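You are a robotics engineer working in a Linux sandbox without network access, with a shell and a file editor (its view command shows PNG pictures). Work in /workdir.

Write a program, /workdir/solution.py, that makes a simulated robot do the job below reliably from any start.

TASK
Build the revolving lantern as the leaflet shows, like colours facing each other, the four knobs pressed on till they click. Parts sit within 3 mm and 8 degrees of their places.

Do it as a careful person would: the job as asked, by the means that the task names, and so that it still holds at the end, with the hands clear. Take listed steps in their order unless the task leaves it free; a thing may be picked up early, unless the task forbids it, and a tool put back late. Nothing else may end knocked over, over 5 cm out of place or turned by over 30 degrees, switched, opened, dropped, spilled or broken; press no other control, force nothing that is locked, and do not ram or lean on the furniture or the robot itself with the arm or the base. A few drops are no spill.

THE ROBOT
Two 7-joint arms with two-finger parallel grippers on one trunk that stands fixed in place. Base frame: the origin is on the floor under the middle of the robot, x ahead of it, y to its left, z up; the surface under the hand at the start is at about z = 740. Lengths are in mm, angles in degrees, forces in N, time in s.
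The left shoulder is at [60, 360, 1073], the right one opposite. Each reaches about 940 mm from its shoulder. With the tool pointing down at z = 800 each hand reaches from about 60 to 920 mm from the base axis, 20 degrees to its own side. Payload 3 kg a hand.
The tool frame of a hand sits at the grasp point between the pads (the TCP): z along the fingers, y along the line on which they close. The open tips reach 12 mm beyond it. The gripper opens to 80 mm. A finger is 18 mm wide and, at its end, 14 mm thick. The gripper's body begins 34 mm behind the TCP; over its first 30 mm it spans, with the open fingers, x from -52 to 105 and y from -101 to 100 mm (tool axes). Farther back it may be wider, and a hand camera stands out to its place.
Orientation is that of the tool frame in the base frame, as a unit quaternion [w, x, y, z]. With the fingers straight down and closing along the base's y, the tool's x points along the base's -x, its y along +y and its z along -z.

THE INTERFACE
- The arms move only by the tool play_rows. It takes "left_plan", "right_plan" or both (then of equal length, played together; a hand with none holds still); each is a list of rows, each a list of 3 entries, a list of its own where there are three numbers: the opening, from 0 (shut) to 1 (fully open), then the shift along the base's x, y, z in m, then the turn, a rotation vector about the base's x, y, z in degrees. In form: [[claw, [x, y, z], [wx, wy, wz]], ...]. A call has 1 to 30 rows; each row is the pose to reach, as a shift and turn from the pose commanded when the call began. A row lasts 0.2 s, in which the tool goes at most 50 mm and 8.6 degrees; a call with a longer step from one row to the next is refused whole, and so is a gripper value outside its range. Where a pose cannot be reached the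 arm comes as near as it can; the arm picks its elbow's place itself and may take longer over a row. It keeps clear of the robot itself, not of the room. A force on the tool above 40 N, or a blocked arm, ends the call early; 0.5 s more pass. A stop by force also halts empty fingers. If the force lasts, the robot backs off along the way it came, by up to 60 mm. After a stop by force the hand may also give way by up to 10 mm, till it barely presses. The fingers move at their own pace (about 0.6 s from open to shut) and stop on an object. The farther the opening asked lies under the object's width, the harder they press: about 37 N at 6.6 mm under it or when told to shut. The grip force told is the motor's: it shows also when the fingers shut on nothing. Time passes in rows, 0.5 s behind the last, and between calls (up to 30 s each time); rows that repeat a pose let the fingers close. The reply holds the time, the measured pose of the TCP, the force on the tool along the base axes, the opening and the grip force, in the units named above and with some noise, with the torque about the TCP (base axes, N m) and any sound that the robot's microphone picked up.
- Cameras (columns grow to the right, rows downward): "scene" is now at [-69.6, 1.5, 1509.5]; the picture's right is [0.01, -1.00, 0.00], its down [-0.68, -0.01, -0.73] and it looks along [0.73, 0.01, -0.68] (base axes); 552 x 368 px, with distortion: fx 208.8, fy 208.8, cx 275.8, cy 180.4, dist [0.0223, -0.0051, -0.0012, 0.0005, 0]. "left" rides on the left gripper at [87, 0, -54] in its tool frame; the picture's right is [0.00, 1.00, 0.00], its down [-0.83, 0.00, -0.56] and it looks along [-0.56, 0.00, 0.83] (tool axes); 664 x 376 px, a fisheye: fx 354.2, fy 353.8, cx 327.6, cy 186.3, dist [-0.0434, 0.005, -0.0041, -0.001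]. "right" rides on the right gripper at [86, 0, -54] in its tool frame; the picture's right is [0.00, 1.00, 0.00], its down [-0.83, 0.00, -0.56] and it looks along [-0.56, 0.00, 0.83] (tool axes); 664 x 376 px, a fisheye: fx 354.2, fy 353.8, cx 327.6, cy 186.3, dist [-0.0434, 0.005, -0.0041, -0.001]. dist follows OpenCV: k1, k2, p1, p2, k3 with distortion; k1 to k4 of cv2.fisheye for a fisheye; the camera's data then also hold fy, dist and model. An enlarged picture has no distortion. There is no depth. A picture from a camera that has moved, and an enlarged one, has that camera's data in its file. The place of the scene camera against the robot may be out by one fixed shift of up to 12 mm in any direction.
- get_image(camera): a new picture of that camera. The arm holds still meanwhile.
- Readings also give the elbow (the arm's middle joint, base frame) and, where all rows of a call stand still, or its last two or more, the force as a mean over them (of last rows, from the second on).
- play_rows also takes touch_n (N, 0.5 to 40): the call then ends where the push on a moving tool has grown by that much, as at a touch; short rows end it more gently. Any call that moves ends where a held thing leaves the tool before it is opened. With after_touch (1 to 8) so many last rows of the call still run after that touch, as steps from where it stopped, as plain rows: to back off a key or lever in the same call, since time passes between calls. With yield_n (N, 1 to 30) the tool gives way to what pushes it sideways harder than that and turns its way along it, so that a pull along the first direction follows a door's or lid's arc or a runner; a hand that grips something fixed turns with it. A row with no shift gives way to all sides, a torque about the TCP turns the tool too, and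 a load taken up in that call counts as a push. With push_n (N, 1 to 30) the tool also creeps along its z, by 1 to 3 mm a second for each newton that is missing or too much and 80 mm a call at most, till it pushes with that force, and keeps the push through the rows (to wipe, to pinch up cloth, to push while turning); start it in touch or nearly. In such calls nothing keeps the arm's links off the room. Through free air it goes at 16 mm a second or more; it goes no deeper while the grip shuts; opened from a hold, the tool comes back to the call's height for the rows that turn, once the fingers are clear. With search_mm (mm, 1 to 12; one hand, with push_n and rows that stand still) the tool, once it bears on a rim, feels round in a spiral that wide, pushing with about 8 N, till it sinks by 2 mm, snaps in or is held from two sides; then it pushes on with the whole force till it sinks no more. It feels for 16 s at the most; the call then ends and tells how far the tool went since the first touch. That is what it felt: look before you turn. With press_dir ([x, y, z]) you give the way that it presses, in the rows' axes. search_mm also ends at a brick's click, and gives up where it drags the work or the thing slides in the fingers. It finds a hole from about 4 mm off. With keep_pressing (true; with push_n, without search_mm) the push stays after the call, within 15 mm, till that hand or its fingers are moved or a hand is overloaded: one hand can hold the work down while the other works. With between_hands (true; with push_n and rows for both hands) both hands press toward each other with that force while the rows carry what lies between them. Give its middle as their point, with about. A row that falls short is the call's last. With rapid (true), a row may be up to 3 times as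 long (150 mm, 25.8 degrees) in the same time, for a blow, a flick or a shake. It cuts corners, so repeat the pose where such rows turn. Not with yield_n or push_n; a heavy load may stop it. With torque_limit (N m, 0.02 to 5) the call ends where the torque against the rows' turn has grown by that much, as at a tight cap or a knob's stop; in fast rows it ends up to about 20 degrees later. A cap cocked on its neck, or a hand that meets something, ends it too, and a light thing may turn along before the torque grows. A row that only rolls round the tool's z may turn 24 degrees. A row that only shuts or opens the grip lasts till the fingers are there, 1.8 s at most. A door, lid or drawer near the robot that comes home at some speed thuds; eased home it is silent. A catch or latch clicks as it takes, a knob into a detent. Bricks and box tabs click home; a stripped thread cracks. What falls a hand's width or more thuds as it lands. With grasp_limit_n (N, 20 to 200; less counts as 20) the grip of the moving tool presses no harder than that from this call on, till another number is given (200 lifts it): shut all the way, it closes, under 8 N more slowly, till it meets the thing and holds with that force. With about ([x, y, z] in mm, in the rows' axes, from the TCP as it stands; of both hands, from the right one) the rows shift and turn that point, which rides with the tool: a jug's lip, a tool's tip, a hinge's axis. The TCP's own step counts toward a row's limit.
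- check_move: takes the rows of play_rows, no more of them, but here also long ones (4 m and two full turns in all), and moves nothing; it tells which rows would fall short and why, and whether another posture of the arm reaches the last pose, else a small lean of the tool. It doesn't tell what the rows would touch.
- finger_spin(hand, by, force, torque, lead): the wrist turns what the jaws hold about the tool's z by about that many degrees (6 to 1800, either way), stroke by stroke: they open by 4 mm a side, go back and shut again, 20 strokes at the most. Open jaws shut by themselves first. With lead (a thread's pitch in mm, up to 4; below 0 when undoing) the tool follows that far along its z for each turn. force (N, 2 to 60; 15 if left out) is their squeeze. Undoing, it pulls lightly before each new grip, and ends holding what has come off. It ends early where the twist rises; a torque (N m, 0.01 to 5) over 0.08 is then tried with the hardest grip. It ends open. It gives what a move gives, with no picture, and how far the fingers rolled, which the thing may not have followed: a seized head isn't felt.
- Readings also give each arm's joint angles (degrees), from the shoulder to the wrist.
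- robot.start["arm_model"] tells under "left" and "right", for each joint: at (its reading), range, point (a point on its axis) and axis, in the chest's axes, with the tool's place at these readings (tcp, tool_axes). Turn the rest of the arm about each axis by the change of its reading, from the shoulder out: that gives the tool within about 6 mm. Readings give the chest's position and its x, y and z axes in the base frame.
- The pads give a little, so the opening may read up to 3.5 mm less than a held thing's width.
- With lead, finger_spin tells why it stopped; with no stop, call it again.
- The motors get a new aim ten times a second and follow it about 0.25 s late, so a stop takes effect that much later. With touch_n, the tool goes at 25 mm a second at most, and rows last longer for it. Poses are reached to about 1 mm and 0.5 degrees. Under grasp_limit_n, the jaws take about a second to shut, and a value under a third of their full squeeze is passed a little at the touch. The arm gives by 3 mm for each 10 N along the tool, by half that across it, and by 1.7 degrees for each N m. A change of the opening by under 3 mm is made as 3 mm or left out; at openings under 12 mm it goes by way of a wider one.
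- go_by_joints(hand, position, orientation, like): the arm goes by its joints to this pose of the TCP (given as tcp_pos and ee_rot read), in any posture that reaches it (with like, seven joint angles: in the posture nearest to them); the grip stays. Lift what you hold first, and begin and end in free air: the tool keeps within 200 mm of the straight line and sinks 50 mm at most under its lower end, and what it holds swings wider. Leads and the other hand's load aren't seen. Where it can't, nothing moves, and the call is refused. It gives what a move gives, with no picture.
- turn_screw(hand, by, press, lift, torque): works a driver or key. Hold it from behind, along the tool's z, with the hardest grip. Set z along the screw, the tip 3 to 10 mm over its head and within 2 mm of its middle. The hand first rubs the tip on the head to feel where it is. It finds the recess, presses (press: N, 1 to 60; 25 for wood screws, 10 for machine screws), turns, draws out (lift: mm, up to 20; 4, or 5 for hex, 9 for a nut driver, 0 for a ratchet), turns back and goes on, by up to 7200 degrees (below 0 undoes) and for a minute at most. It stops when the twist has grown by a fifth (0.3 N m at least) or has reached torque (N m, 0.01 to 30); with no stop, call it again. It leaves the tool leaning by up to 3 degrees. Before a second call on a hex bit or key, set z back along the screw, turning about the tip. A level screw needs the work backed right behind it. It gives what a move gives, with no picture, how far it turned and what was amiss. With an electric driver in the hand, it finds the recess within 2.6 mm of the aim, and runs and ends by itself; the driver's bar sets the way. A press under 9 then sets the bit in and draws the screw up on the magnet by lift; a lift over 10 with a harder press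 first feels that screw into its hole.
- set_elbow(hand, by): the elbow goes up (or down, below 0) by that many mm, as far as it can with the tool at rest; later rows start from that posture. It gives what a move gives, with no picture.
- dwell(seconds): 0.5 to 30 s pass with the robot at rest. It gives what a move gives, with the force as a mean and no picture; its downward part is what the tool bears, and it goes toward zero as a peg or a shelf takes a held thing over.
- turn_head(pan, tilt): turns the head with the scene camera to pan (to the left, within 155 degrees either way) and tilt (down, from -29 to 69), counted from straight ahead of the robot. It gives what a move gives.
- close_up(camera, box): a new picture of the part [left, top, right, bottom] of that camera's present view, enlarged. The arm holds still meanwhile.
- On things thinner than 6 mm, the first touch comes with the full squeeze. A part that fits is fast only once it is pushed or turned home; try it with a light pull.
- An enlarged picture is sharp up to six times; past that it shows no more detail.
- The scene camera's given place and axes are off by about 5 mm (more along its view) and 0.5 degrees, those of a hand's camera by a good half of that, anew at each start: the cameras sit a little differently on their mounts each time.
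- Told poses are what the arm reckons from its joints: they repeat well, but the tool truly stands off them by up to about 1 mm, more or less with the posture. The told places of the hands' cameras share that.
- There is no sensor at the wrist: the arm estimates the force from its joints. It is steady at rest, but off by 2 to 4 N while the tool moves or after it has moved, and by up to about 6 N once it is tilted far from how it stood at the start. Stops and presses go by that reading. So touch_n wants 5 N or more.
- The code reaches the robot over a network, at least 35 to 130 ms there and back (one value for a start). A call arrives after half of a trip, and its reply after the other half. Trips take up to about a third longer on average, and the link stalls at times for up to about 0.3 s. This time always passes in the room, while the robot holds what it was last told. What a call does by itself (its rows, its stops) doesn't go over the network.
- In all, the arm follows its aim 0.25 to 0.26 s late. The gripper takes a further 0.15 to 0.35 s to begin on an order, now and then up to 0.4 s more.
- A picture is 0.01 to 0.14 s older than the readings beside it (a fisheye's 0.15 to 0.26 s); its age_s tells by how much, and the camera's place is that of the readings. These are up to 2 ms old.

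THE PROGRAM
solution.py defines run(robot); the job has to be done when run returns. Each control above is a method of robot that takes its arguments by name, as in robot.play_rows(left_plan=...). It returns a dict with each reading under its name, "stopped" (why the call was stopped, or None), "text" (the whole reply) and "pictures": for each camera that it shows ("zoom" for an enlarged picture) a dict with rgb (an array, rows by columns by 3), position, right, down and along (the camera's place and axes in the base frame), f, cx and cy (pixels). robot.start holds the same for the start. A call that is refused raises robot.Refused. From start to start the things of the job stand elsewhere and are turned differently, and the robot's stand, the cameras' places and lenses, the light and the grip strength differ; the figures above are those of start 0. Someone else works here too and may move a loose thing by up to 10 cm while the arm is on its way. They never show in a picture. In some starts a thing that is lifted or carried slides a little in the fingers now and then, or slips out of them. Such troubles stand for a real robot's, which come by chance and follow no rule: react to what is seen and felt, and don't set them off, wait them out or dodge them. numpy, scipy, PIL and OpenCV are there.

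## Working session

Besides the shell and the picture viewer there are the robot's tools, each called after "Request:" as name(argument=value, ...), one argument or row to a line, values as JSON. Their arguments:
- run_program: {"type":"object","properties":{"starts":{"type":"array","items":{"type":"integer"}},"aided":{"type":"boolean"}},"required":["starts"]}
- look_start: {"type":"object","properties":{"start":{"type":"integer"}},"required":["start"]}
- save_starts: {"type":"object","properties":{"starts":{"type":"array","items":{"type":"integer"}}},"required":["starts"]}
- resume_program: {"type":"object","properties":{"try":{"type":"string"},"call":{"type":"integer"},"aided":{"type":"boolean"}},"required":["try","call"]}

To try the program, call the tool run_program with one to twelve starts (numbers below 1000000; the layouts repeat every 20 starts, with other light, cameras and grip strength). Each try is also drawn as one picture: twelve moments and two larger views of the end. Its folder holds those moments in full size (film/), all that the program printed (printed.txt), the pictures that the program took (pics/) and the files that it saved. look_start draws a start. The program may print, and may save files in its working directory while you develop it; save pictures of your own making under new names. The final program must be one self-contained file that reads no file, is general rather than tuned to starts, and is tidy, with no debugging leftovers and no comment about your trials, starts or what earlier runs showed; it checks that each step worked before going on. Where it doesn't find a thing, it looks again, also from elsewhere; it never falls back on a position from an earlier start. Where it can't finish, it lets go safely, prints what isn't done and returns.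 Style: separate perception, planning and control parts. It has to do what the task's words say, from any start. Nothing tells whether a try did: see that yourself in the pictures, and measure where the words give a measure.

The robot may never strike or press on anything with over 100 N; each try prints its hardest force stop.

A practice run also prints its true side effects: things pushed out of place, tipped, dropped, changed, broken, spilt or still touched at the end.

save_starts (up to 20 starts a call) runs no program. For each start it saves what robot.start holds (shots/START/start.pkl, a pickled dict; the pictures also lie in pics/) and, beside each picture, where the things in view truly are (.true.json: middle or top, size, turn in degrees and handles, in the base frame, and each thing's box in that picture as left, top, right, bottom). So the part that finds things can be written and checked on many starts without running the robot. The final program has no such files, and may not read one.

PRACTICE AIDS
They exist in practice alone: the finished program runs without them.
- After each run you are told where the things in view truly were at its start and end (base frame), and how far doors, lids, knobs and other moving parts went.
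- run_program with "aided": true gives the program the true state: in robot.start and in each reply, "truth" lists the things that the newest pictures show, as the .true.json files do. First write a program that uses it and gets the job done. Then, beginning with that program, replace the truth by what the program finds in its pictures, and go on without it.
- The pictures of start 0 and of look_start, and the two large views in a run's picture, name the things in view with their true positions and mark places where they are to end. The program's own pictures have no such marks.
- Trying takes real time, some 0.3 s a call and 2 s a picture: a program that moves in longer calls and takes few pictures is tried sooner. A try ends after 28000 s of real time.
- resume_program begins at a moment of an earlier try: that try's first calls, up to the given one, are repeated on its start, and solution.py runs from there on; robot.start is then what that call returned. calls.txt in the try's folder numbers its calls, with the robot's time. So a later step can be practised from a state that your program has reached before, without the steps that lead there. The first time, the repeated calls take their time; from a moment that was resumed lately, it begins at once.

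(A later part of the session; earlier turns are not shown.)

Request:
run_program(
  starts=[23,24,28,32,35,36,39,40,21,27,30,33],
)

```text
start 23: the program ran to its end; ended at 1091 s after 607 calls; force stops 0; side effects: none; picture: runs/033_start23/film.png
truly, at the start (base frame, mm): lantern base middle [765.0, 55.0, 824.0], turned -81.0 degrees; lantern post middle [823.0, 474.0, 814.0], turned -88.0 degrees; lantern panel middle [889.0, -107.0, 808.0], turned -17.0 degrees; lantern post middle [825.0, 420.0, 814.0], turned -88.0 degrees; lantern panel middle [875.0, -157.0, 808.0], turned -17.0 degrees; lantern post middle [827.0, 366.0, 814.0], turned -88.0 degrees; lantern panel middle [862.0, -199.0, 808.0], turned -17.0 degrees; lantern post middle [829.0, 312.0, 814.0], turned -88.0 degrees; lantern panel middle [847.0, -249.0, 808.0], turned -17.0 degrees; tea light middle [610.0, 184.0, 757.0], turned -98.0 degrees; tea light middle [645.0, 329.0, 757.0], turned -74.0 degrees; lantern spindle middle [831.0, 258.0, 798.0], turned -88.0 degrees; shadow wheel middle [709.0, 227.0, 771.0], turned -75.0 degrees; lantern top middle [658.0, -213.0, 762.0], turned -83.0 degrees; lantern knob middle [616.0, 117.0, 751.0], turned -86.0 degrees; lantern knob middle [559.0, 83.0, 751.0], turned -113.0 degrees
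truly, at the end (base frame, mm): lantern base middle [684.0, 43.0, 824.0], turned -84.0 degrees; lantern post middle [626.0, -29.0, 824.0], turned -85.0 degrees; lantern panel middle [750.0, 50.0, 825.0], turned 96.0 degrees; lantern post middle [613.0, 101.0, 824.0], turned -85.0 degrees; lantern panel middle [677.0, 107.0, 825.0], turned 6.0 degrees; lantern post middle [756.0, -15.0, 824.0], turned -83.0 degrees; lantern panel middle [620.0, 37.0, 825.0], turned 96.0 degrees; lantern post middle [742.0, 114.0, 824.0], turned 98.0 degrees; lantern panel middle [691.0, -22.0, 825.0], turned 6.0 degrees; tea light middle [688.0, 8.0, 779.0], turned -152.0 degrees; tea light middle [680.0, 78.0, 779.0], turned 37.0 degrees; lantern spindle middle [684.0, 43.0, 808.0], turned -129.0 degrees; shadow wheel middle [684.0, 42.0, 838.0], turned -129.0 degrees; lantern top middle [685.0, 43.0, 908.0], turned 96.0 degrees; lantern knob middle [742.0, 114.0, 907.0], turned -96.0 degrees; lantern knob middle [612.0, 100.0, 907.0], turned -120.0 degrees
Setback: the tea light is not where it stood
The lantern is built.
calls 607 cpu 135 wall 1448

start 24: the program ran to its end; ended at 993 s after 550 calls; force stops 0; side effects: none; picture: runs/033_start24/film.png
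truly, at the start (base frame, mm): lantern base middle [787.0, 81.0, 824.0], turned -93.0 degrees; lantern post middle [872.0, 454.0, 814.0], turned -102.0 degrees; lantern panel middle [848.0, -138.0, 808.0], turned -12.0 degrees; lantern post middle [860.0, 401.0, 814.0], turned -102.0 degrees; lantern panel middle [837.0, -189.0, 808.0], turned -12.0 degrees; lantern post middle [849.0, 348.0, 814.0], turned -102.0 degrees; lantern panel middle [828.0, -232.0, 808.0], turned -12.0 degrees; lantern post middle [837.0, 295.0, 814.0], turned -102.0 degrees; lantern panel middle [818.0, -283.0, 808.0], turned -12.0 degrees; tea light middle [596.0, 274.0, 757.0], turned -99.0 degrees; tea light middle [578.0, 361.0, 757.0], turned -89.0 degrees; lantern spindle middle [826.0, 243.0, 798.0], turned -102.0 degrees; shadow wheel middle [715.0, 292.0, 771.0], turned -77.0 degrees; lantern top middle [659.0, -161.0, 762.0], turned -100.0 degrees; lantern knob middle [661.0, 102.0, 751.0], turned -117.0 degrees; lantern knob middle [602.0, 137.0, 751.0], turned -97.0 degrees
truly, at the end (base frame, mm): lantern base middle [709.0, 61.0, 824.0], turned -102.0 degrees; lantern post middle [632.0, 11.0, 824.0], turned -101.0 degrees; lantern panel middle [772.0, 48.0, 825.0], turned 78.0 degrees; lantern post middle [659.0, 138.0, 824.0], turned 170.0 degrees; lantern panel middle [721.0, 126.0, 825.0], turned -12.0 degrees; lantern post middle [759.0, -16.0, 824.0], turned -103.0 degrees; lantern panel middle [646.0, 74.0, 825.0], turned 78.0 degrees; lantern post middle [786.0, 111.0, 824.0], turned 165.0 degrees; lantern panel middle [695.0, -2.0, 825.0], turned -12.0 degrees; tea light middle [701.0, 25.0, 779.0], turned 160.0 degrees; tea light middle [716.0, 95.0,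 779.0], turned -11.0 degrees; lantern spindle middle [709.0, 61.0, 808.0], turned -147.0 degrees; shadow wheel middle [710.0, 61.0, 838.0], turned -14.0 degrees; lantern top middle [710.0, 61.0, 908.0], turned -102.0 degrees; lantern knob middle [786.0, 111.0, 907.0], turned -99.0 degrees; lantern knob middle [659.0, 138.0, 907.0], turned -105.0 degrees
Setback: the knob is not where it stood
The lantern is built.
calls 550 cpu 114 wall 1325

start 28: the program ran to its end; ended at 1080 s after 608 calls; force stops 0; side effects: none; picture: runs/033_start28/film.png
truly, at the start (base frame, mm): lantern base middle [754.0, 80.0, 824.0], turned -84.0 degrees; lantern post middle [844.0, 497.0, 814.0], turned -90.0 degrees; lantern panel middle [891.0, -95.0, 808.0], turned -25.0 degrees; lantern post middle [844.0, 443.0, 814.0], turned -90.0 degrees; lantern panel middle [868.0, -142.0, 808.0], turned -25.0 degrees; lantern post middle [843.0, 389.0, 814.0], turned -90.0 degrees; lantern panel middle [849.0, -182.0, 808.0], turned -25.0 degrees; lantern post middle [843.0, 335.0, 814.0], turned -90.0 degrees; lantern panel middle [827.0, -229.0, 808.0], turned -25.0 degrees; tea light middle [667.0, 253.0, 757.0], turned -99.0 degrees; tea light middle [594.0, 325.0, 757.0], turned -84.0 degrees; lantern spindle middle [843.0, 281.0, 798.0], turned -90.0 degrees; shadow wheel middle [750.0, 249.0, 771.0], turned -85.0 degrees; lantern top middle [659.0, -171.0, 762.0], turned -79.0 degrees; lantern knob middle [586.0, 196.0, 751.0], turned -72.0 degrees; lantern knob middle [623.0, 122.0, 751.0], turned -107.0 degrees
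truly, at the end (base frame, mm): lantern base middle [688.0, 58.0, 824.0], turned -86.0 degrees; lantern post middle [628.0, -11.0, 824.0], turned -86.0 degrees; lantern panel middle [623.0, 55.0, 825.0], turned 94.0 degrees; lantern post middle [619.0, 119.0, 824.0], turned -175.0 degrees; lantern panel middle [684.0, 124.0, 825.0], turned 4.0 degrees; lantern post middle [757.0, -2.0, 824.0], turned -84.0 degrees; lantern panel middle [753.0, 64.0, 825.0], turned 94.0 degrees; lantern post middle [748.0, 128.0, 824.0], turned -173.0 degrees; lantern panel middle [693.0, -7.0, 825.0], turned 4.0 degrees; tea light middle [691.0, 22.0, 779.0], turned 175.0 degrees; tea light middle [686.0, 93.0, 779.0], turned 10.0 degrees; lantern spindle middle [688.0, 59.0, 808.0], turned -131.0 degrees; shadow wheel middle [688.0, 59.0, 838.0], turned -156.0 degrees; lantern top middle [688.0, 58.0, 908.0], turned 93.0 degrees; lantern knob middle [748.0, 128.0, 907.0], turned -53.0 degrees; lantern knob middle [619.0, 119.0, 907.0], turned -88.0 degrees
The lantern is built.
calls 608 cpu 126 wall 1458

start 32: the program ran to its end; ended at 1034 s after 576 calls; force stops 0; side effects: none; picture: runs/033_start32/film.png
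truly, at the start (base frame, mm): lantern base middle [795.0, 64.0, 824.0], turned -103.0 degrees; lantern post middle [867.0, 462.0, 814.0], turned -103.0 degrees; lantern panel middle [806.0, -87.0, 808.0], turned 4.0 degrees; lantern post middle [855.0, 409.0, 814.0], turned -103.0 degrees; lantern panel middle [810.0, -138.0, 808.0], turned 4.0 degrees; lantern post middle [843.0, 356.0, 814.0], turned -103.0 degrees; lantern panel middle [813.0, -183.0, 808.0], turned 4.0 degrees; lantern post middle [831.0, 304.0, 814.0], turned -103.0 degrees; lantern panel middle [817.0, -234.0, 808.0], turned 4.0 degrees; tea light middle [587.0, 127.0, 757.0], turned -58.0 degrees; tea light middle [624.0, 277.0, 757.0], turned -62.0 degrees; lantern spindle middle [819.0, 251.0, 798.0], turned -103.0 degrees; shadow wheel middle [716.0, 238.0, 771.0], turned -86.0 degrees; lantern top middle [658.0, -265.0, 762.0], turned -89.0 degrees; lantern knob middle [655.0, 85.0, 751.0], turned -77.0 degrees; lantern knob middle [653.0, 3.0, 751.0], turned -104.0 degrees
truly, at the end (base frame, mm): lantern base middle [717.0, 67.0, 824.0], turned -108.0 degrees; lantern post middle [635.0, 25.0, 824.0], turned -108.0 degrees; lantern panel middle [655.0, 86.0, 825.0], turned -108.0 degrees; lantern post middle [675.0, 148.0, 824.0], turned -109.0 degrees; lantern panel middle [737.0, 128.0, 825.0], turned -18.0 degrees; lantern post middle [758.0, -15.0, 824.0], turned -107.0 degrees; lantern panel middle [778.0, 46.0, 825.0], turned 72.0 degrees; lantern post middle [798.0, 108.0, 824.0], turned -108.0 degrees; lantern panel middle [697.0, 5.0, 825.0], turned -18.0 degrees; tea light middle [706.0, 32.0, 779.0], turned 178.0 degrees; tea light middle [728.0, 100.0, 779.0],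 turned 12.0 degrees; lantern spindle middle [717.0, 67.0, 808.0], turned -153.0 degrees; shadow wheel middle [717.0, 66.0, 838.0], turned -29.0 degrees; lantern top middle [717.0, 66.0, 908.0], turned 72.0 degrees; lantern knob middle [675.0, 148.0, 907.0], turned -80.0 degrees; lantern knob middle [799.0, 109.0, 907.0], turned 149.0 degrees
Setback: the shadow wheel is not where it stood
The lantern is built.
calls 576 cpu 113 wall 1318

start 35: the program ran to its end; ended at 987 s after 548 calls; force stops 0; side effects: none; picture: runs/033_start35/film.png
truly, at the start (base frame, mm): lantern base middle [715.0, 47.0, 824.0], turned -87.0 degrees; lantern post middle [842.0, 414.0, 814.0], turned -95.0 degrees; lantern panel middle [909.0, -175.0, 808.0], turned -32.0 degrees; lantern post middle [838.0, 360.0, 814.0], turned -95.0 degrees; lantern panel middle [882.0, -218.0, 808.0], turned -32.0 degrees; lantern post middle [833.0, 307.0, 814.0], turned -95.0 degrees; lantern panel middle [858.0, -256.0, 808.0], turned -32.0 degrees; lantern post middle [829.0, 253.0, 814.0], turned -95.0 degrees; lantern panel middle [831.0, -300.0, 808.0], turned -32.0 degrees; tea light middle [610.0, 237.0, 757.0], turned -57.0 degrees; tea light middle [644.0, 339.0, 757.0], turned -91.0 degrees; lantern spindle middle [824.0, 199.0, 798.0], turned -95.0 degrees; shadow wheel middle [732.0, 210.0, 771.0], turned -90.0 degrees; lantern top middle [652.0, -198.0, 762.0], turned -82.0 degrees; lantern knob middle [572.0, 156.0, 751.0], turned -123.0 degrees; lantern knob middle [579.0, 97.0, 751.0], turned -68.0 degrees
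truly, at the end (base frame, mm): lantern base middle [714.0, 13.0, 824.0], turned -88.0 degrees; lantern post middle [652.0, -55.0, 824.0], turned -88.0 degrees; lantern panel middle [649.0, 10.0, 825.0], turned 92.0 degrees; lantern post middle [647.0, 75.0, 824.0], turned -179.0 degrees; lantern panel middle [711.0, 77.0, 825.0], turned 2.0 degrees; lantern post middle [782.0, -50.0, 824.0], turned 180.0 degrees; lantern panel middle [779.0, 15.0, 825.0], turned 92.0 degrees; lantern post middle [777.0, 80.0, 824.0], turned -178.0 degrees; lantern panel middle [717.0, -52.0, 825.0], turned 2.0 degrees; tea light middle [715.0, -23.0, 779.0], turned -145.0 degrees; tea light middle [713.0, 48.0, 779.0], turned 3.0 degrees; lantern spindle middle [714.0, 13.0, 808.0], turned -134.0 degrees; shadow wheel middle [715.0, 12.0, 838.0], turned -73.0 degrees; lantern top middle [715.0, 13.0, 908.0], turned 92.0 degrees; lantern knob middle [777.0, 80.0, 907.0], turned -136.0 degrees; lantern knob middle [652.0, -55.0, 907.0], turned -49.0 degrees
Setback: the knob is not where it stood
The lantern is built.
calls 548 cpu 124 wall 1340

start 36: the program ran to its end; ended at 933 s after 523 calls; force stops 0; side effects: none; picture: runs/033_start36/film.png
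truly, at the start (base frame, mm): lantern base middle [798.0, 51.0, 824.0], turned -117.0 degrees; lantern post middle [846.0, 496.0, 814.0], turned -89.0 degrees; lantern panel middle [866.0, -165.0, 808.0], turned -16.0 degrees; lantern post middle [847.0, 442.0, 814.0], turned -89.0 degrees; lantern panel middle [851.0, -214.0, 808.0], turned -16.0 degrees; lantern post middle [848.0, 388.0, 814.0], turned -89.0 degrees; lantern panel middle [839.0, -257.0, 808.0], turned -16.0 degrees; lantern post middle [849.0, 334.0, 814.0], turned -89.0 degrees; lantern panel middle [824.0, -306.0, 808.0], turned -16.0 degrees; tea light middle [604.0, 250.0, 757.0], turned -106.0 degrees; tea light middle [731.0, 374.0, 757.0], turned -70.0 degrees; lantern spindle middle [850.0, 280.0, 798.0], turned -89.0 degrees; shadow wheel middle [732.0, 261.0, 771.0], turned -97.0 degrees; lantern top middle [641.0, -230.0, 762.0], turned -79.0 degrees; lantern knob middle [611.0, 194.0, 751.0], turned -60.0 degrees; lantern knob middle [556.0, -13.0, 751.0], turned -92.0 degrees
truly, at the end (base frame, mm): lantern base middle [712.0, 50.0, 824.0], turned -97.0 degrees; lantern post middle [640.0, -7.0, 824.0], turned -97.0 degrees; lantern panel middle [777.0, 42.0, 825.0], turned 83.0 degrees; lantern post middle [655.0, 122.0, 824.0], turned -99.0 degrees; lantern panel middle [720.0, 114.0, 825.0], turned -7.0 degrees; lantern post middle [768.0, -23.0, 824.0], turned -95.0 degrees; lantern panel middle [647.0, 59.0, 825.0], turned 83.0 degrees; lantern post middle [785.0, 107.0, 824.0], turned 176.0 degrees; lantern panel middle [705.0, -15.0, 825.0], turned -7.0 degrees; tea light middle [708.0, 15.0, 779.0], turned 157.0 degrees; tea light middle [717.0, 85.0, 779.0], turned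 44.0 degrees; shadow wheel middle [713.0, 50.0, 838.0], turned -29.0 degrees; lantern top middle [712.0, 50.0, 908.0], turned 83.0 degrees; lantern knob middle [784.0, 107.0, 907.0], turned -37.0 degrees; lantern knob middle [655.0, 123.0, 907.0], turned -100.0 degrees; lantern knob middle [768.0, -22.0, 907.0], turned -115.0 degrees
Setback: the lantern is not where it stood
Setback: the lantern is not where it stood
The lantern is built.
calls 523 cpu 107 wall 1277

start 39: the program ran to its end; ended at 1072 s after 581 calls; force stops 0; side effects: none; picture: runs/033_start39/film.png
truly, at the start (base frame, mm): lantern base middle [751.0, 20.0, 824.0], turned -58.0 degrees; lantern post middle [849.0, 478.0, 814.0], turned -91.0 degrees; lantern panel middle [818.0, -164.0, 808.0], turned 3.0 degrees; lantern post middle [848.0, 424.0, 814.0], turned -91.0 degrees; lantern panel middle [821.0, -215.0, 808.0], turned 3.0 degrees; lantern post middle [846.0, 370.0, 814.0], turned -91.0 degrees; lantern panel middle [823.0, -259.0, 808.0], turned 3.0 degrees; lantern post middle [845.0, 316.0, 814.0], turned -91.0 degrees; lantern panel middle [825.0, -311.0, 808.0], turned 3.0 degrees; tea light middle [568.0, 158.0, 757.0], turned -109.0 degrees; tea light middle [573.0, 347.0, 757.0], turned -56.0 degrees; lantern spindle middle [844.0, 262.0, 798.0], turned -91.0 degrees; shadow wheel middle [760.0, 298.0, 771.0], turned -90.0 degrees; lantern top middle [648.0, -207.0, 762.0], turned -85.0 degrees; lantern knob middle [627.0, 194.0, 751.0], turned -114.0 degrees; lantern knob middle [685.0, 172.0, 751.0], turned -116.0 degrees
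truly, at the end (base frame, mm): lantern base middle [644.0, 65.0, 824.0], turned -41.0 degrees; lantern post middle [649.0, -26.0, 824.0], turned -41.0 degrees; lantern panel middle [687.0, 114.0, 825.0], turned -41.0 degrees; lantern post middle [552.0, 59.0, 824.0], turned -132.0 degrees; lantern panel middle [596.0, 108.0, 825.0], turned 48.0 degrees; lantern post middle [735.0, 71.0, 824.0], turned 138.0 degrees; lantern panel middle [601.0, 16.0, 825.0], turned -42.0 degrees; lantern post middle [638.0, 157.0, 824.0], turned -130.0 degrees; lantern panel middle [693.0, 23.0, 825.0], turned 48.0 degrees; tea light middle [671.0, 42.0, 779.0], turned -120.0 degrees; tea light middle [616.0, 89.0, 779.0], turned 82.0 degrees; lantern spindle middle [644.0, 66.0, 808.0], turned -87.0 degrees; shadow wheel middle [645.0, 66.0, 838.0], turned -42.0 degrees; lantern top middle [644.0, 65.0, 908.0], turned -41.0 degrees; lantern knob middle [649.0, -26.0, 907.0], turned 172.0 degrees; lantern knob middle [638.0, 157.0, 907.0], turned -7.0 degrees
Setback: the left hand met something on its way down
The lantern is built.
calls 581 cpu 108 wall 1370

start 40: the program ran to its end; ended at 990 s after 541 calls; force stops 1, the hardest at 40 N; side effects: none; picture: runs/033_start40/film.png
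truly, at the start (base frame, mm): lantern base middle [743.0, 8.0, 824.0], turned -90.0 degrees; lantern post middle [916.0, 427.0, 814.0], turned -112.0 degrees; lantern panel middle [869.0, -161.0, 808.0], turned -20.0 degrees; lantern post middle [896.0, 377.0, 814.0], turned -112.0 degrees; lantern panel middle [852.0, -209.0, 808.0], turned -20.0 degrees; lantern post middle [876.0, 327.0, 814.0], turned -112.0 degrees; lantern panel middle [837.0, -251.0, 808.0], turned -20.0 degrees; lantern post middle [856.0, 277.0, 814.0], turned -112.0 degrees; lantern panel middle [819.0, -300.0, 808.0], turned -20.0 degrees; tea light middle [636.0, 271.0, 757.0], turned -93.0 degrees; tea light middle [686.0, 369.0, 757.0], turned -106.0 degrees; lantern spindle middle [836.0, 227.0, 798.0], turned -112.0 degrees; shadow wheel middle [721.0, 254.0, 771.0], turned -94.0 degrees; lantern top middle [649.0, -246.0, 762.0], turned -106.0 degrees; lantern knob middle [554.0, 84.0, 751.0], turned -127.0 degrees; lantern knob middle [624.0, 14.0, 751.0], turned -101.0 degrees
truly, at the end (base frame, mm): lantern base middle [717.0, 8.0, 824.0], turned -90.0 degrees; lantern post middle [652.0, -56.0, 824.0], turned -90.0 degrees; lantern panel middle [783.0, 9.0, 825.0], turned 89.0 degrees; lantern post middle [653.0, 73.0, 824.0], turned -90.0 degrees; lantern panel middle [718.0, 73.0, 825.0], turned 0.0 degrees; lantern post middle [782.0, -57.0, 824.0], turned 178.0 degrees; lantern panel middle [653.0, 10.0, 825.0], turned 90.0 degrees; lantern post middle [783.0, 73.0, 824.0], turned 92.0 degrees; lantern panel middle [718.0, -56.0, 825.0], turned 0.0 degrees; tea light middle [717.0, -27.0, 779.0], turned 177.0 degrees; tea light middle [718.0, 44.0, 779.0], turned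 -15.0 degrees; lantern spindle middle [717.0, 9.0, 808.0], turned -135.0 degrees; shadow wheel middle [717.0, 9.0, 838.0], turned -22.0 degrees; lantern top middle [718.0, 9.0, 908.0], turned -90.0 degrees; lantern knob middle [652.0, 74.0, 907.0], turned -143.0 degrees; lantern knob middle [781.0, -57.0, 907.0], turned -102.0 degrees
The lantern is built.
calls 541 cpu 102 wall 1341

start 21: the program ran to its end; ended at 642 s after 318 calls; force stops 0; side effects: none; picture: runs/033_start21/film.png
truly, at the start (base frame, mm): lantern base middle [721.0, 43.0, 824.0], turned -85.0 degrees; lantern post middle [851.0, 455.0, 814.0], turned -84.0 degrees; lantern panel middle [874.0, -198.0, 808.0], turned -30.0 degrees; lantern post middle [857.0, 401.0, 814.0], turned -84.0 degrees; lantern panel middle [848.0, -243.0, 808.0], turned -30.0 degrees; lantern post middle [863.0, 347.0, 814.0], turned -84.0 degrees; lantern panel middle [826.0, -282.0, 808.0], turned -30.0 degrees; lantern post middle [869.0, 294.0, 814.0], turned -84.0 degrees; lantern panel middle [800.0, -326.0, 808.0], turned -30.0 degrees; tea light middle [631.0, 203.0, 757.0], turned -89.0 degrees; tea light middle [619.0, 293.0, 757.0], turned -83.0 degrees; lantern spindle middle [875.0, 240.0, 798.0], turned -84.0 degrees; shadow wheel middle [721.0, 248.0, 771.0], turned -99.0 degrees; lantern top middle [644.0, -218.0, 762.0], turned -97.0 degrees; lantern knob middle [563.0, 157.0, 751.0], turned -97.0 degrees; lantern knob middle [576.0, 84.0, 751.0], turned -80.0 degrees
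truly, at the end (base frame, mm): lantern base middle [694.0, 42.0, 824.0], turned -84.0 degrees; lantern post middle [851.0, 455.0, 814.0], turned -84.0 degrees; lantern panel middle [874.0, -198.0, 808.0], turned -30.0 degrees; lantern post middle [857.0, 401.0, 814.0], turned -84.0 degrees; lantern panel middle [848.0, -243.0, 808.0], turned -30.0 degrees; lantern post middle [863.0, 347.0, 814.0], turned -84.0 degrees; lantern panel middle [826.0, -282.0, 808.0], turned -30.0 degrees; lantern post middle [869.0, 294.0, 814.0], turned -84.0 degrees; lantern panel middle [800.0, -326.0, 808.0], turned -30.0 degrees; tea light middle [699.0, 7.0, 779.0], turned 157.0 degrees; tea light middle [691.0, 78.0, 779.0], turned 13.0 degrees; lantern spindle middle [858.0, 278.0, 762.0], turned -171.0 degrees; shadow wheel middle [721.0, 248.0, 771.0], turned -99.0 degrees; lantern top middle [644.0, -218.0, 762.0], turned -97.0 degrees; lantern knob middle [563.0, 157.0, 751.0], turned -97.0 degrees; lantern knob middle [541.0, 80.0, 751.0], turned -80.0 degrees
Setback: the spindle slipped out of the left hand
Setback: the spindle cannot be stood on a free spot
Setback: the spindle cannot be stood on a free spot
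Setback: the spindle cannot be stood on a free spot
Setback: the spindle cannot be stood on a free spot
Setback: the left hand did not get through: out of reach
Setback: the spindle cannot be stood on a free spot
Setback: the spindle cannot be stood on a free spot
Setback: the spindle cannot be stood on a free spot
Setback: the spindle cannot be stood on a free spot
Setback: the spindle cannot be stood on a free spot
Not done: put in a spindle; put in a shadow wheel; put in a post; put in a post; put in a post; put in a post; put in a red panel; put in a red panel; put in a yellow panel; put in a yellow panel; put in a top; put in a knob; put in a knob; put in a knob; put in a knob
calls 318 cpu 127 wall 651

start 27: the program ran to its end; ended at 1148 s after 633 calls; force stops 0; side effects: none; picture: runs/033_start27/film.png
truly, at the start (base frame, mm): lantern base middle [741.0, 77.0, 824.0], turned -81.0 degrees; lantern post middle [824.0, 459.0, 814.0], turned -84.0 degrees; lantern panel middle [827.0, -159.0, 808.0], turned 4.0 degrees; lantern post middle [829.0, 405.0, 814.0], turned -84.0 degrees; lantern panel middle [831.0, -211.0, 808.0], turned 4.0 degrees; lantern post middle [834.0, 351.0, 814.0], turned -84.0 degrees; lantern panel middle [835.0, -255.0, 808.0], turned 4.0 degrees; lantern post middle [839.0, 298.0, 814.0], turned -84.0 degrees; lantern panel middle [839.0, -306.0, 808.0], turned 4.0 degrees; tea light middle [555.0, 211.0, 757.0], turned -92.0 degrees; tea light middle [631.0, 238.0, 757.0], turned -93.0 degrees; lantern spindle middle [845.0, 244.0, 798.0], turned -84.0 degrees; shadow wheel middle [718.0, 270.0, 771.0], turned -95.0 degrees; lantern top middle [664.0, -255.0, 762.0], turned -84.0 degrees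; lantern knob middle [609.0, 180.0, 751.0], turned -67.0 degrees; lantern knob middle [563.0, 127.0, 751.0], turned -120.0 degrees
truly, at the end (base frame, mm): lantern base middle [700.0, 19.0, 824.0], turned -83.0 degrees; lantern post middle [644.0, -53.0, 824.0], turned -85.0 degrees; lantern panel middle [765.0, 27.0, 825.0], turned 97.0 degrees; lantern post middle [628.0, 76.0, 824.0], turned 4.0 degrees; lantern panel middle [693.0, 83.0, 825.0], turned 7.0 degrees; lantern post middle [772.0, -38.0, 824.0], turned -81.0 degrees; lantern panel middle [635.0, 12.0, 825.0], turned 97.0 degrees; lantern post middle [757.0, 92.0, 824.0], turned -172.0 degrees; lantern panel middle [709.0, -45.0, 825.0], turned 7.0 degrees; tea light middle [696.0, 54.0, 779.0], turned -5.0 degrees; tea light middle [705.0, -16.0, 779.0], turned 179.0 degrees; lantern spindle middle [700.0, 19.0, 808.0], turned -129.0 degrees; shadow wheel middle [701.0, 19.0, 838.0], turned -163.0 degrees; lantern top middle [701.0, 19.0, 908.0], turned 97.0 degrees; lantern knob middle [757.0, 92.0, 907.0], turned -14.0 degrees; lantern knob middle [628.0, 76.0, 907.0], turned -84.0 degrees
Setback: the tea light slipped out of the left hand
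The lantern is built.
calls 633 cpu 135 wall 1431

start 30: the program ran to its end; ended at 910 s after 519 calls; force stops 0; side effects: none; picture: runs/033_start30/film.png
truly, at the start (base frame, mm): lantern base middle [745.0, 20.0, 824.0], turned -96.0 degrees; lantern post middle [868.0, 400.0, 814.0], turned -86.0 degrees; lantern panel middle [827.0, -176.0, 808.0], turned -7.0 degrees; lantern post middle [871.0, 347.0, 814.0], turned -86.0 degrees; lantern panel middle [821.0, -228.0, 808.0], turned -7.0 degrees; lantern post middle [875.0, 293.0, 814.0], turned -86.0 degrees; lantern panel middle [815.0, -272.0, 808.0], turned -7.0 degrees; lantern post middle [878.0, 239.0, 814.0], turned -86.0 degrees; lantern panel middle [809.0, -323.0, 808.0], turned -7.0 degrees; tea light middle [639.0, 171.0, 757.0], turned -109.0 degrees; tea light middle [640.0, 391.0, 757.0], turned -123.0 degrees; lantern spindle middle [881.0, 185.0, 798.0], turned -86.0 degrees; shadow wheel middle [728.0, 263.0, 771.0], turned -88.0 degrees; lantern top middle [653.0, -251.0, 762.0], turned -89.0 degrees; lantern knob middle [585.0, 184.0, 751.0], turned -64.0 degrees; lantern knob middle [615.0, 63.0, 751.0], turned -114.0 degrees
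truly, at the end (base frame, mm): lantern base middle [719.0, 10.0, 824.0], turned -99.0 degrees; lantern post middle [646.0, -45.0, 824.0], turned -98.0 degrees; lantern panel middle [783.0, 0.0, 825.0], turned 82.0 degrees; lantern post middle [665.0, 83.0, 824.0], turned -99.0 degrees; lantern panel middle [729.0, 74.0, 825.0], turned -9.0 degrees; lantern post middle [774.0, -65.0, 824.0], turned -98.0 degrees; lantern panel middle [656.0, 19.0, 825.0], turned 82.0 degrees; lantern post middle [792.0, 64.0, 824.0], turned -98.0 degrees; lantern panel middle [710.0, -55.0, 825.0], turned -9.0 degrees; tea light middle [714.0, -25.0, 779.0], turned 167.0 degrees; tea light middle [725.0, 45.0, 779.0], turned -40.0 degrees; lantern spindle middle [719.0, 10.0, 808.0], turned -129.0 degrees; shadow wheel middle [720.0, 10.0, 838.0], turned -21.0 degrees; lantern top middle [719.0, 10.0, 908.0], turned 82.0 degrees; lantern knob middle [645.0, -45.0, 907.0], turned -58.0 degrees; lantern knob middle [793.0, 64.0, 907.0], turned -121.0 degrees
The lantern is built.
calls 519 cpu 99 wall 1251

start 33: the program ran to its end; ended at 945 s after 540 calls; force stops 0; side effects: none; picture: runs/033_start33/film.png
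truly, at the start (base frame, mm): lantern base middle [795.0, 65.0, 824.0], turned -106.0 degrees; lantern post middle [903.0, 482.0, 814.0], turned -102.0 degrees; lantern panel middle [828.0, -128.0, 808.0], turned 8.0 degrees; lantern post middle [892.0, 429.0, 814.0], turned -102.0 degrees; lantern panel middle [835.0, -179.0, 808.0], turned 8.0 degrees; lantern post middle [881.0, 376.0, 814.0], turned -102.0 degrees; lantern panel middle [841.0, -223.0, 808.0], turned 8.0 degrees; lantern post middle [870.0, 323.0, 814.0], turned -102.0 degrees; lantern panel middle [849.0, -274.0, 808.0], turned 8.0 degrees; tea light middle [575.0, 269.0, 757.0], turned -84.0 degrees; tea light middle [689.0, 398.0, 757.0], turned -92.0 degrees; lantern spindle middle [860.0, 270.0, 798.0], turned -102.0 degrees; shadow wheel middle [726.0, 294.0, 771.0], turned -75.0 degrees; lantern top middle [663.0, -186.0, 762.0], turned -92.0 degrees; lantern knob middle [640.0, 164.0, 751.0], turned -115.0 degrees; lantern knob middle [637.0, 51.0, 751.0], turned -75.0 degrees
truly, at the end (base frame, mm): lantern base middle [745.0, 30.0, 824.0], turned -108.0 degrees; lantern post middle [664.0, -12.0, 824.0], turned -108.0 degrees; lantern panel middle [684.0, 50.0, 825.0], turned -108.0 degrees; lantern post middle [704.0, 112.0, 824.0], turned -108.0 degrees; lantern panel middle [766.0, 92.0, 825.0], turned -18.0 degrees; lantern post middle [787.0, -52.0, 824.0], turned -108.0 degrees; lantern panel middle [807.0, 10.0, 825.0], turned 72.0 degrees; lantern post middle [827.0, 71.0, 824.0], turned -108.0 degrees; lantern panel middle [726.0, -32.0, 825.0], turned -18.0 degrees; tea light middle [735.0, -3.0, 779.0], turned 168.0 degrees; tea light middle [757.0, 64.0, 779.0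], turned -19.0 degrees; lantern spindle middle [746.0, 30.0, 808.0], turned -154.0 degrees; shadow wheel middle [746.0, 31.0, 838.0], turned -18.0 degrees; lantern top middle [746.0, 30.0, 908.0], turned -108.0 degrees; lantern knob middle [827.0, 72.0, 907.0], turned -118.0 degrees; lantern knob middle [704.0, 112.0, 907.0], turned -63.0 degrees
The lantern is built.
calls 540 cpu 104 wall 1283
```

```bash
cd /workdir
cat sb; grep -n "WHY" -B6 -A6 runs/033_start40/log.txt | cut -c1-210 | sed 's/||.*//' ; echo ------; ./sb 033_start39 22 1 | cut -c1-200
```

```text
#!/bin/bash
# sb RUN [lines before] [max setbacks] : context of the setbacks
f=$(ls -d /workdir/runs/$1* | head -1)/log.txt
sed 's/ *||.*//' $f | grep -v "lantern \[[0-9]*\] sup" | grep -m ${3:-3} -B${2:-5} SETBACK | cut -c1-125
84-     #60 R n2 c0.00 (0.0 0.0 0.0) grasp=200.0 > (606.4 -88.8 758.0) w16.0 F(-1 1 2) 
85-     #61 R n5 c0.00 (0.0 0.0 30.0) > (605.9 -89.1 787.9) w16.0 F(-1 2 -3) 
86-    put_down right [580.0 -100.0 740.0|-15.0 t0.0]
87-     #62 R n6 c0.00 (-26.2 -11.1 42.0) > (579.3 -99.8 829.9) w16.0 F(2 2 -1) 
88-     #63 R n3 c0.00 (0.2 -0.1 0.0) > (579.4 -99.8 829.9) w16.0 F(2 2 -1) 
89-     #64 R n14 c0.00 (0.0 0.0 -76.9) touch=7.0 > (579.8 -99.7 758.5) w16.0 F(-0 1 0) STOP 
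90:     WHY stopped in row 13 (right hand): the force on the tool passed its limit at 40 N (the readings are from after the stop); the command
91-     #65 R n1 c0.34 (0.0 0.0 0.0) > (579.7 -99.7 758.5) w27.0 F(-0 1 0) 
92-     #66 R n5 c0.34 (0.0 0.0 31.0) > (579.7 -99.9 789.2) w27.0 F(-1 0 -2) 
93-== CK 66 built 0 t134
94-draw_base_near
95- move_base [716.8 7.0 740.0|-0.2 t0.0]
96-  slide_base [716.8 7.0 740.0|-0.2 t0.0]
------
   #94 L n1 c0.40 (0.0 0.0 0.0) > (659.6 18.6 777.2) w31.7 F(3 -1 1)
   #95 L n11 c0.40 (0.0 0.0 151.1) > (659.5 18.7 928.3) w31.7 F(2 0 -2)
   F32 lantern [96, 97] sup 0.16 d (-0.1 -2.1 0 0 0 1.7) [660.0 17.1 740.0|34.0 t0.0]
   F35 lantern [96, 97] sup 0.89 d (2.6 -4.8 0.0 0 0 7.8) [662.7 14.4 740.0|40.2 t0.0]
== CK 97 built 0 t0
draw_base_near
== CK 97 built 0 t0
add_part
 pick left tea light[569.3 157.5 740.0|0.0 t0.0] pitch 4 g(-0 0 22) o46 ease 1.00/0.33
  #98 R n15 c1.00 (149.4 276.9 2.5) > (579.6 -242.9 1082.9) w79.6 F(1 1 0)
  #99 R set_elbow hand=right by=300 > (579.6 -243.0 1082.8) w79.6 F(1 1 0)
  #100 R go_by_joints hand=right > (579.8 -243.1 1082.4) w79.6 F(1 2 1)
  #101 L n14 c0.57 (-93.0 138.0 0.5) > (566.2 156.7 928.9) w45.5 F(2 -2 -1)
  F38 tea light [102] sup 0.97 d (-1.1 0.4 0.6 0.0 0 0.0) [568.2 157.9 740.6|15.0 t0.0]
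  F39 tea light [102] sup 0.97 d (-1.1 0.4 0.6 0.0 0 0.0) [568.2 157.9 740.6|15.0 t0.0]
  #103 L n3 c0.57 (1.7 1.2 0.0) > (568.5 157.9 928.8) w45.5 F(1 -2 0)
  #104 L n6 c0.57 (0.0 0.0 -114.8) touch=7.0 > (568.3 157.7 813.6) w45.5 F(1 1 1)
  F40 tea light [105] sup 0.96 d (0.3 -0.1 1.5 0.0 0 0) [568.5 157.8 741.5|15.0 t0.0]
  F41 tea light [105] sup 0.96 d (0.3 -0.1 1.5 0.0 0 0) [568.5 157.8 741.5|15.0 t0.0]
  #106 L n3 c0.57 (0.2 -0.1 0.0) > (568.4 157.8 813.9) w45.5 F(1 1 1)
  #107 L n3 c0.57 (0.0 0.0 -51.9) touch=7.0 > (568.4 157.7 774.9) w45.5 F(0 0 2) STOP
  #108 L n4 c0.57 (0.0 0.0 20.0) > (568.4 157.8 794.5) w45.5 F(3 -2 1)
  SETBACK the left hand met something on its way down
```

View /workdir/runs/033_start21/film.png

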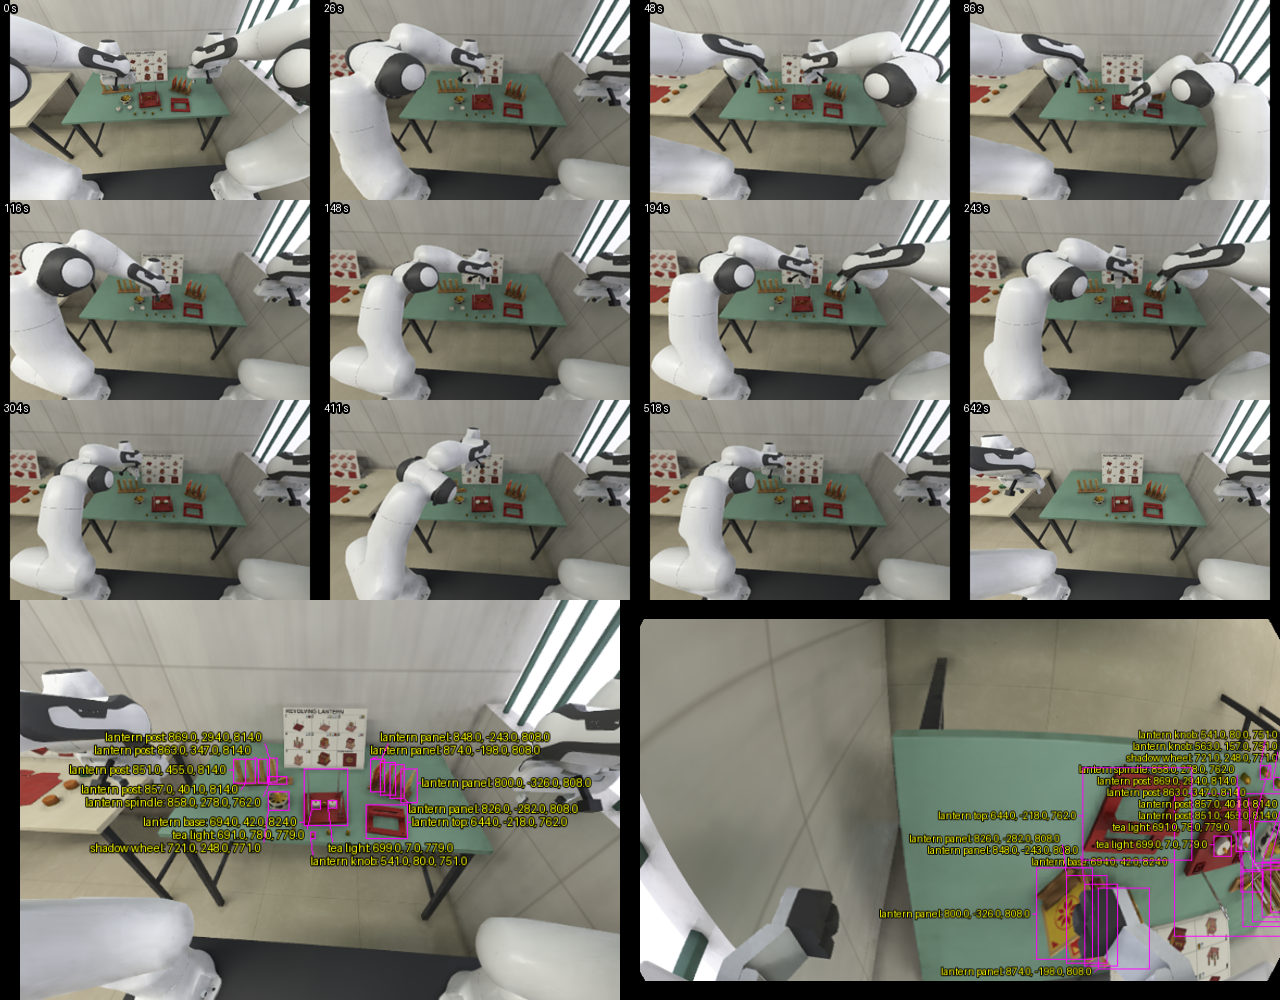

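```bash
cd /workdir && sed 's/ *||.*//' runs/033_start21/log.txt | grep -n "slipped" -B28 -A40 | cut -c1-150 | head -90; echo; sed -n 66,90p runs/033_start40/log.txt | cut -c1-400
```

```text
184-    #127 L n4 c0.00 (-0.2 0.1 0.0) > (691.0 77.5 798.9) w34.4 F(-1 -1 -2)
185-    #128 L n7 c0.00 (0.0 0.0 -14.2) touch=7.0 > (691.1 77.9 784.7) w34.4 F(-1 -0 -2)
186-    #129 L n6 c0.00 (0.0 0.0 -8.0) touch=7.0 > (691.5 77.3 783.7) w34.4 F(-1 0 -1) STOP
187-  #130 L n1 c0.57 (0.0 0.0 0.0) > (690.3 77.3 783.7) w46.2 F(-1 0 -2)
188-  #131 L n5 c0.57 (0.0 0.0 38.8) > (690.7 77.9 822.6) w46.2 F(-1 0 -3)
189-  F59 lantern [132, 133] sup 0.83 d (-0.1 -0.1 0.0 0.0 0.0 0) [693.4 41.9 740.0|5.8 t0.0]
190-  F60 lantern [132] sup 0.87 d (-0.1 0.0 0.1 0 0.0 0.0) [693.4 41.9 740.1|5.8 t0.0]
191-  F61 lantern [133] sup 0.79 d (-0.1 -0.2 -0.5 0.1 0.0 0.0) [693.4 41.7 739.5|5.9 t0.1]
192-  F62 tea light [132, 133] sup 0.87 d (0.5 0.1 0.9 0.4 0.1 0) [690.3 77.8 762.9|95.8 t0.5]
193-== CK 133 built 2 t0
194-add_part
195- pick left spindle[874.4 240.3 752.0|6.3 t0.0] pitch 20 g(0 0 80) o16 ease 0.55/1.00
196-  #134 L n8 c0.57 (0.0 0.0 106.1) > (690.7 78.0 928.6) w46.2 F(-0 -1 -3)
197-  #135 L n12 c0.20 (171.1 153.4 1.9) > (861.7 230.9 930.2) w16.4 F(-2 -1 0)
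198-  F63 spindle [136] sup 0.83 d (-0.8 -0.4 0.9 0.0 0.1 0) [873.6 239.9 752.9|36.3 t0.1]
199-  F64 spindle [136] sup 0.83 d (-0.6 -0.3 0.7 0.2 -0.1 0) [873.8 240.0 752.7|36.3 t0.2]
200-  #137 L n3 c0.20 (12.0 8.8 0.0) > (873.7 239.7 930.5) w16.4 F(-2 -1 -2)
201-  #138 L n3 c0.20 (0.0 0.0 -53.8) touch=7.0 > (873.9 240.0 876.8) w16.4 F(-1 -1 -1)
202-  F65 spindle [139] sup 0.94 d (0.4 -0.3 1.1 0 -0.1 0.0) [874.1 239.6 753.1|36.3 t0.0]
203-  F66 spindle [139] sup 0.92 d (0.4 -0.3 1.1 0.0 -0.2 0) [874.0 239.6 753.1|36.3 t0.1]
204-  #140 L n3 c0.20 (0.3 -0.2 0.0) > (873.8 240.0 876.6) w16.4 F(-1 -0 -1)
205-  #141 L n3 c0.20 (0.0 0.0 -44.6) touch=7.0 > (873.7 240.2 831.9) w16.4 F(-1 -1 -3)
206-  #142 L n2 c0.00 (0.0 0.0 0.0) grasp=200.0 > (873.7 240.2 832.0) w4.3 F(-1 -1 -3)
207-  #143 L n4 c0.00 (0.0 0.0 25.0) > (874.0 239.2 856.3) w4.3 F(-1 0 -4)
208- go_on_with left
209-  insert left [0.0 0.0 22.0|-0.0 t0.0]
210-   #144 L n15 c0.00 (-180.5 -197.9 159.2) > (849.8 213.3 1021.9) w0.0 F(-1 -2 -3) STOP heard: thud
211-   WHY stopped in row 6 (left hand): the held thing left the tool; the commanded pose is now the measured one
212:   SETBACK the spindle slipped out of the left hand
213-== CK 144 built 2 t277
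214-look_round
215- #145 L n16 c0.00 (-419.8 326.7 58.1) > (429.9 540.6 1080.1) w0.0 F(0 0 -2)
216- #146 L set_elbow hand=left by=300 > (430.5 540.2 1079.7) w0.0 F(-1 -1 -3)
217- #147 R n11 c1.00 (-108.4 -341.6 -2.9) > (429.4 -520.7 1080.6) w79.7 F(-1 -1 1)
218-== CK 149 built 2 t0
219-hunt spindle[849.8 213.5 941.9|32.1 t0.1]
220- views_round left 420 200 spindle[849.8 213.5 941.9|32.1 t0.1]
221-  #150 L n15 c1.00 (370.7 -185.3 -42.8) > (801.1 354.9 1037.0) w80.0 F(-3 0 -2)
222-  #152 L n12 c1.00 (-72.0 -118.1 12.0) > (728.8 236.7 1049.4) w80.0 F(0 2 -2)
223-  #154 L n12 c1.00 (23.1 -136.5 -12.0) > (752.0 100.0 1037.7) w80.0 F(-1 1 -2)
224- F67 HUNT spindle [151, 153, 155] merit 1.06 [875.7 237.2 768.3|-168.7 t82.8] z (-0.40 0.91 -0.13) mid (856.9 279.3 762.5)
225- views_round left 257 77 spindle[875.7 237.2 768.3|-168.7 t82.8]
226-  #156 L n15 c1.00 (70.6 196.8 -94.8) > (822.8 296.5 942.6) w80.0 F(-1 -1 -2)
227-  #157 L n5 c1.00 (12.1 34.1 -16.4) > (834.6 331.1 925.9) w80.0 F(-0 0 -2)
228-  #159 L n12 c1.00 (-19.1 -46.6 4.4) > (815.8 284.5 930.7) w80.0 F(-0 -0 -2)
229-  #161 L n12 c1.00 (7.7 -50.2 -4.3) > (823.1 234.9 926.3) w80.0 F(-1 -1 -0)
230- F68 HUNT spindle [158, 160, 162] merit 1.12 [874.5 237.6 769.4|-179.3 t79.8] z (-0.39 0.91 -0.18) mid (856.5 279.7 761.1)
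231-== CK 162 built 2 t0
232-add_part
233- set_aside spindle[874.5 237.6 769.4|-179.3 t79.8]
234-  SETBACK the spindle cannot be stood on a free spot
235-== CK 162 built 2 t0
236-look_round
237- #163 L n16 c1.00 (-393.3 305.5 153.8) > (430.5 539.9 1079.4) w80.0 F(-3 -0 -3)
238- #164 L set_elbow hand=left by=300 > (430.8 539.8 1079.8) w80.0 F(-3 0 -3)
239- #165 L go_by_joints hand=left > (430.2 540.2 1079.8) w80.0 F(-2 -1 -3)
240-== CK 167 built 2 t0
241-hunt spindle[874.5 237.6 769.4|-179.3 t79.8]
242- views_round left 420 200 spindle[874.5 237.6 769.4|-179.3 t79.8]
243-  #168 L n14 c1.00 (364.1 -96.0 -91.5) > (794.1 444.0 988.5) w80.0 F(-2 -2 -2)
244-  #170 L n12 c1.00 (-116.4 -176.0 18.3) > (678.1 268.1 1007.1) w80.0 F(-2 -2 -3)
245-  #172 L n12 c1.00 (102.6 -147.0 30.4) > (780.8 121.2 1037.1) w80.0 F(-2 -1 -3)
246- F69 HUNT spindle [169, 171, 173] merit 1.00 [875.4 237.5 768.1|145.0 t81.7] z (-0.40 0.90 -0.14) mid (856.6 279.5 761.4)
247- views_round left 257 77 spindle[875.4 237.5 768.1|145.0 t81.7]
248-  #174 L n15 c1.00 (45.9 179.1 -95.6) > (826.4 298.9 941.5) w80.0 F(-1 -0 -0)
249-  #175 L n5 c1.00 (7.9 31.3 -16.5) > (833.8 331.6 925.2) w80.0 F(-2 -2 -1)
250-  #177 L n12 c1.00 (-19.0 -46.7 4.2) > (815.6 284.9 929.0) w80.0 F(-1 -1 -3)
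251-  #179 L n12 c1.00 (7.7 -50.3 -4.2) > (823.2 234.7 924.8) w80.0 F(-0 1 -2)
252- F70 HUNT spindle [176, 178, 180] merit 1.09 [874.8 236.9 768.8|169.0 t80.0] z (-0.39 0.90 -0.17) mid (856.7 279.0 760.7)

     #50 R n5 c0.34 (0.0 0.0 31.0) > (580.4 -19.9 788.0) w27.0 F(0 0 -2) || q(35 37 -2 110 3 32 46) t100
== CK 50 built 0 t100
draw_base_near
 move_base [716.8 7.0 740.0|-0.2 t0.0]
  set_aside knob[606.8 -89.3 740.0|-0.0 t0.0]
   carry right knob[606.8 -89.3 740.0|-0.0 t0.0] pitch 0 g(0 0 18) o27 ease 1.00/1.00
    pick right knob[606.8 -89.3 740.0|-0.0 t0.0] pitch 0 g(0 0 18) o27 ease 1.00/1.00
     #51 L n13 c1.00 (158.1 -309.8 1.7) > (588.3 229.7 1081.6) w80.2 F(-3 4 0) || q(30 -10 -19 136 34 35 -69) t105
     #52 R n9 c0.34 (0.0 0.0 139.7) > (579.7 -20.6 927.8) w27.0 F(0 1 -3) || q(36 22 -3 111 1 47 47) t107
     #53 R n6 c0.34 (26.7 -69.1 0.0) > (606.9 -89.1 928.3) w27.0 F(-1 1 -0) || q(31 20 -4 113 2 46 40) t109
     F21 knob [54] sup 0.57 d (-0.6 0.0 0.3 0 0.0 0.0) [606.2 -89.2 740.3|-15.0 t0.0] || sd (0.15 0.02 0.42 0.00 0.00 0.00)
     F22 knob [54] sup 0.57 d (-0.6 0.0 0.3 0 0.0 0.0) [606.2 -89.2 740.3|-15.0 t0.0] || sd (0.15 0.02 0.42 0.00 0.00 0.00)
     #55 R n3 c0.34 (-0.6 0.0 0.0) > (606.3 -89.1 928.3) w27.0 F(-1 1 0) || q(31 20 -4 113 2 46 40) t111
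     #56 R n7 c0.34 (0.0 0.0 -132.4) touch=7.0 > (606.3 -89.6 795.6) w27.0 F(-1 1 3) || q(30 35 -3 113 3 32 39) t117
     F23 knob [57] sup 0.81 d (-0.1 0.3 0.5 0 0.0 0.0) [606.1 -88.9 740.5|-15.0 t0.0] || sd (0.11 0.02 0.13 0.00 0.00 0.00)
     F24 knob [57] sup 0.81 d (-0.1 0.3 0.5 0 0.0 0.0) [606.1 -88.9 740.5|-15.0 t0.0] || sd (0.11 0.02 0.13 0.00 0.00 0.00)
     #58 R n3 c0.34 (-0.2 0.4 0.0) > (606.3 -88.4 795.5) w27.0 F(-1 0 2) || q(29 35 -3 113 3 32 39) t118
     #59 R n2 c0.34 (0.0 0.0 -37.7) touch=7.0 > (606.3 -88.8 758.1) w27.0 F(-1 1 2) || q(29 40 -2 112 4 28 39) t121
     #60 R n2 c0.00 (0.0 0.0 0.0) grasp=200.0 > (606.4 -88.8 758.0) w16.0 F(-1 1 2) || q(29 40 -2 112 4 28 39) t122
     #61 R n5 c0.00 (0.0 0.0 30.0) > (605.9 -89.1 787.9) w16.0 F(-1 2 -3) || q(29 36 -3 113 4 31 39) t124
    put_down right [580.0 -100.0 740.0|-15.0 t0.0]
     #62 R n6 c0.00 (-26.2 -11.1 42.0) > (579.3 -99.8 829.9) w16.0 F(2 2 -1) || q(30 27 -3 120 3 33 40) t126
     #63 R n3 c0.00 (0.2 -0.1 0.0) > (579.4 -99.8 829.9) w16.0 F(2 2 -1) || q(30 27 -3 120 3 33 40) t127
     #64 R n14 c0.00 (0.0 0.0 -76.9) touch=7.0 > (579.8 -99.7 758.5) w16.0 F(-0 1 0) STOP || q(30 37 -3 118 3 26 39) t132
     WHY stopped in row 13 (right hand): the force on the tool passed its limit at 40 N (the readings are from after the stop); the command
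```

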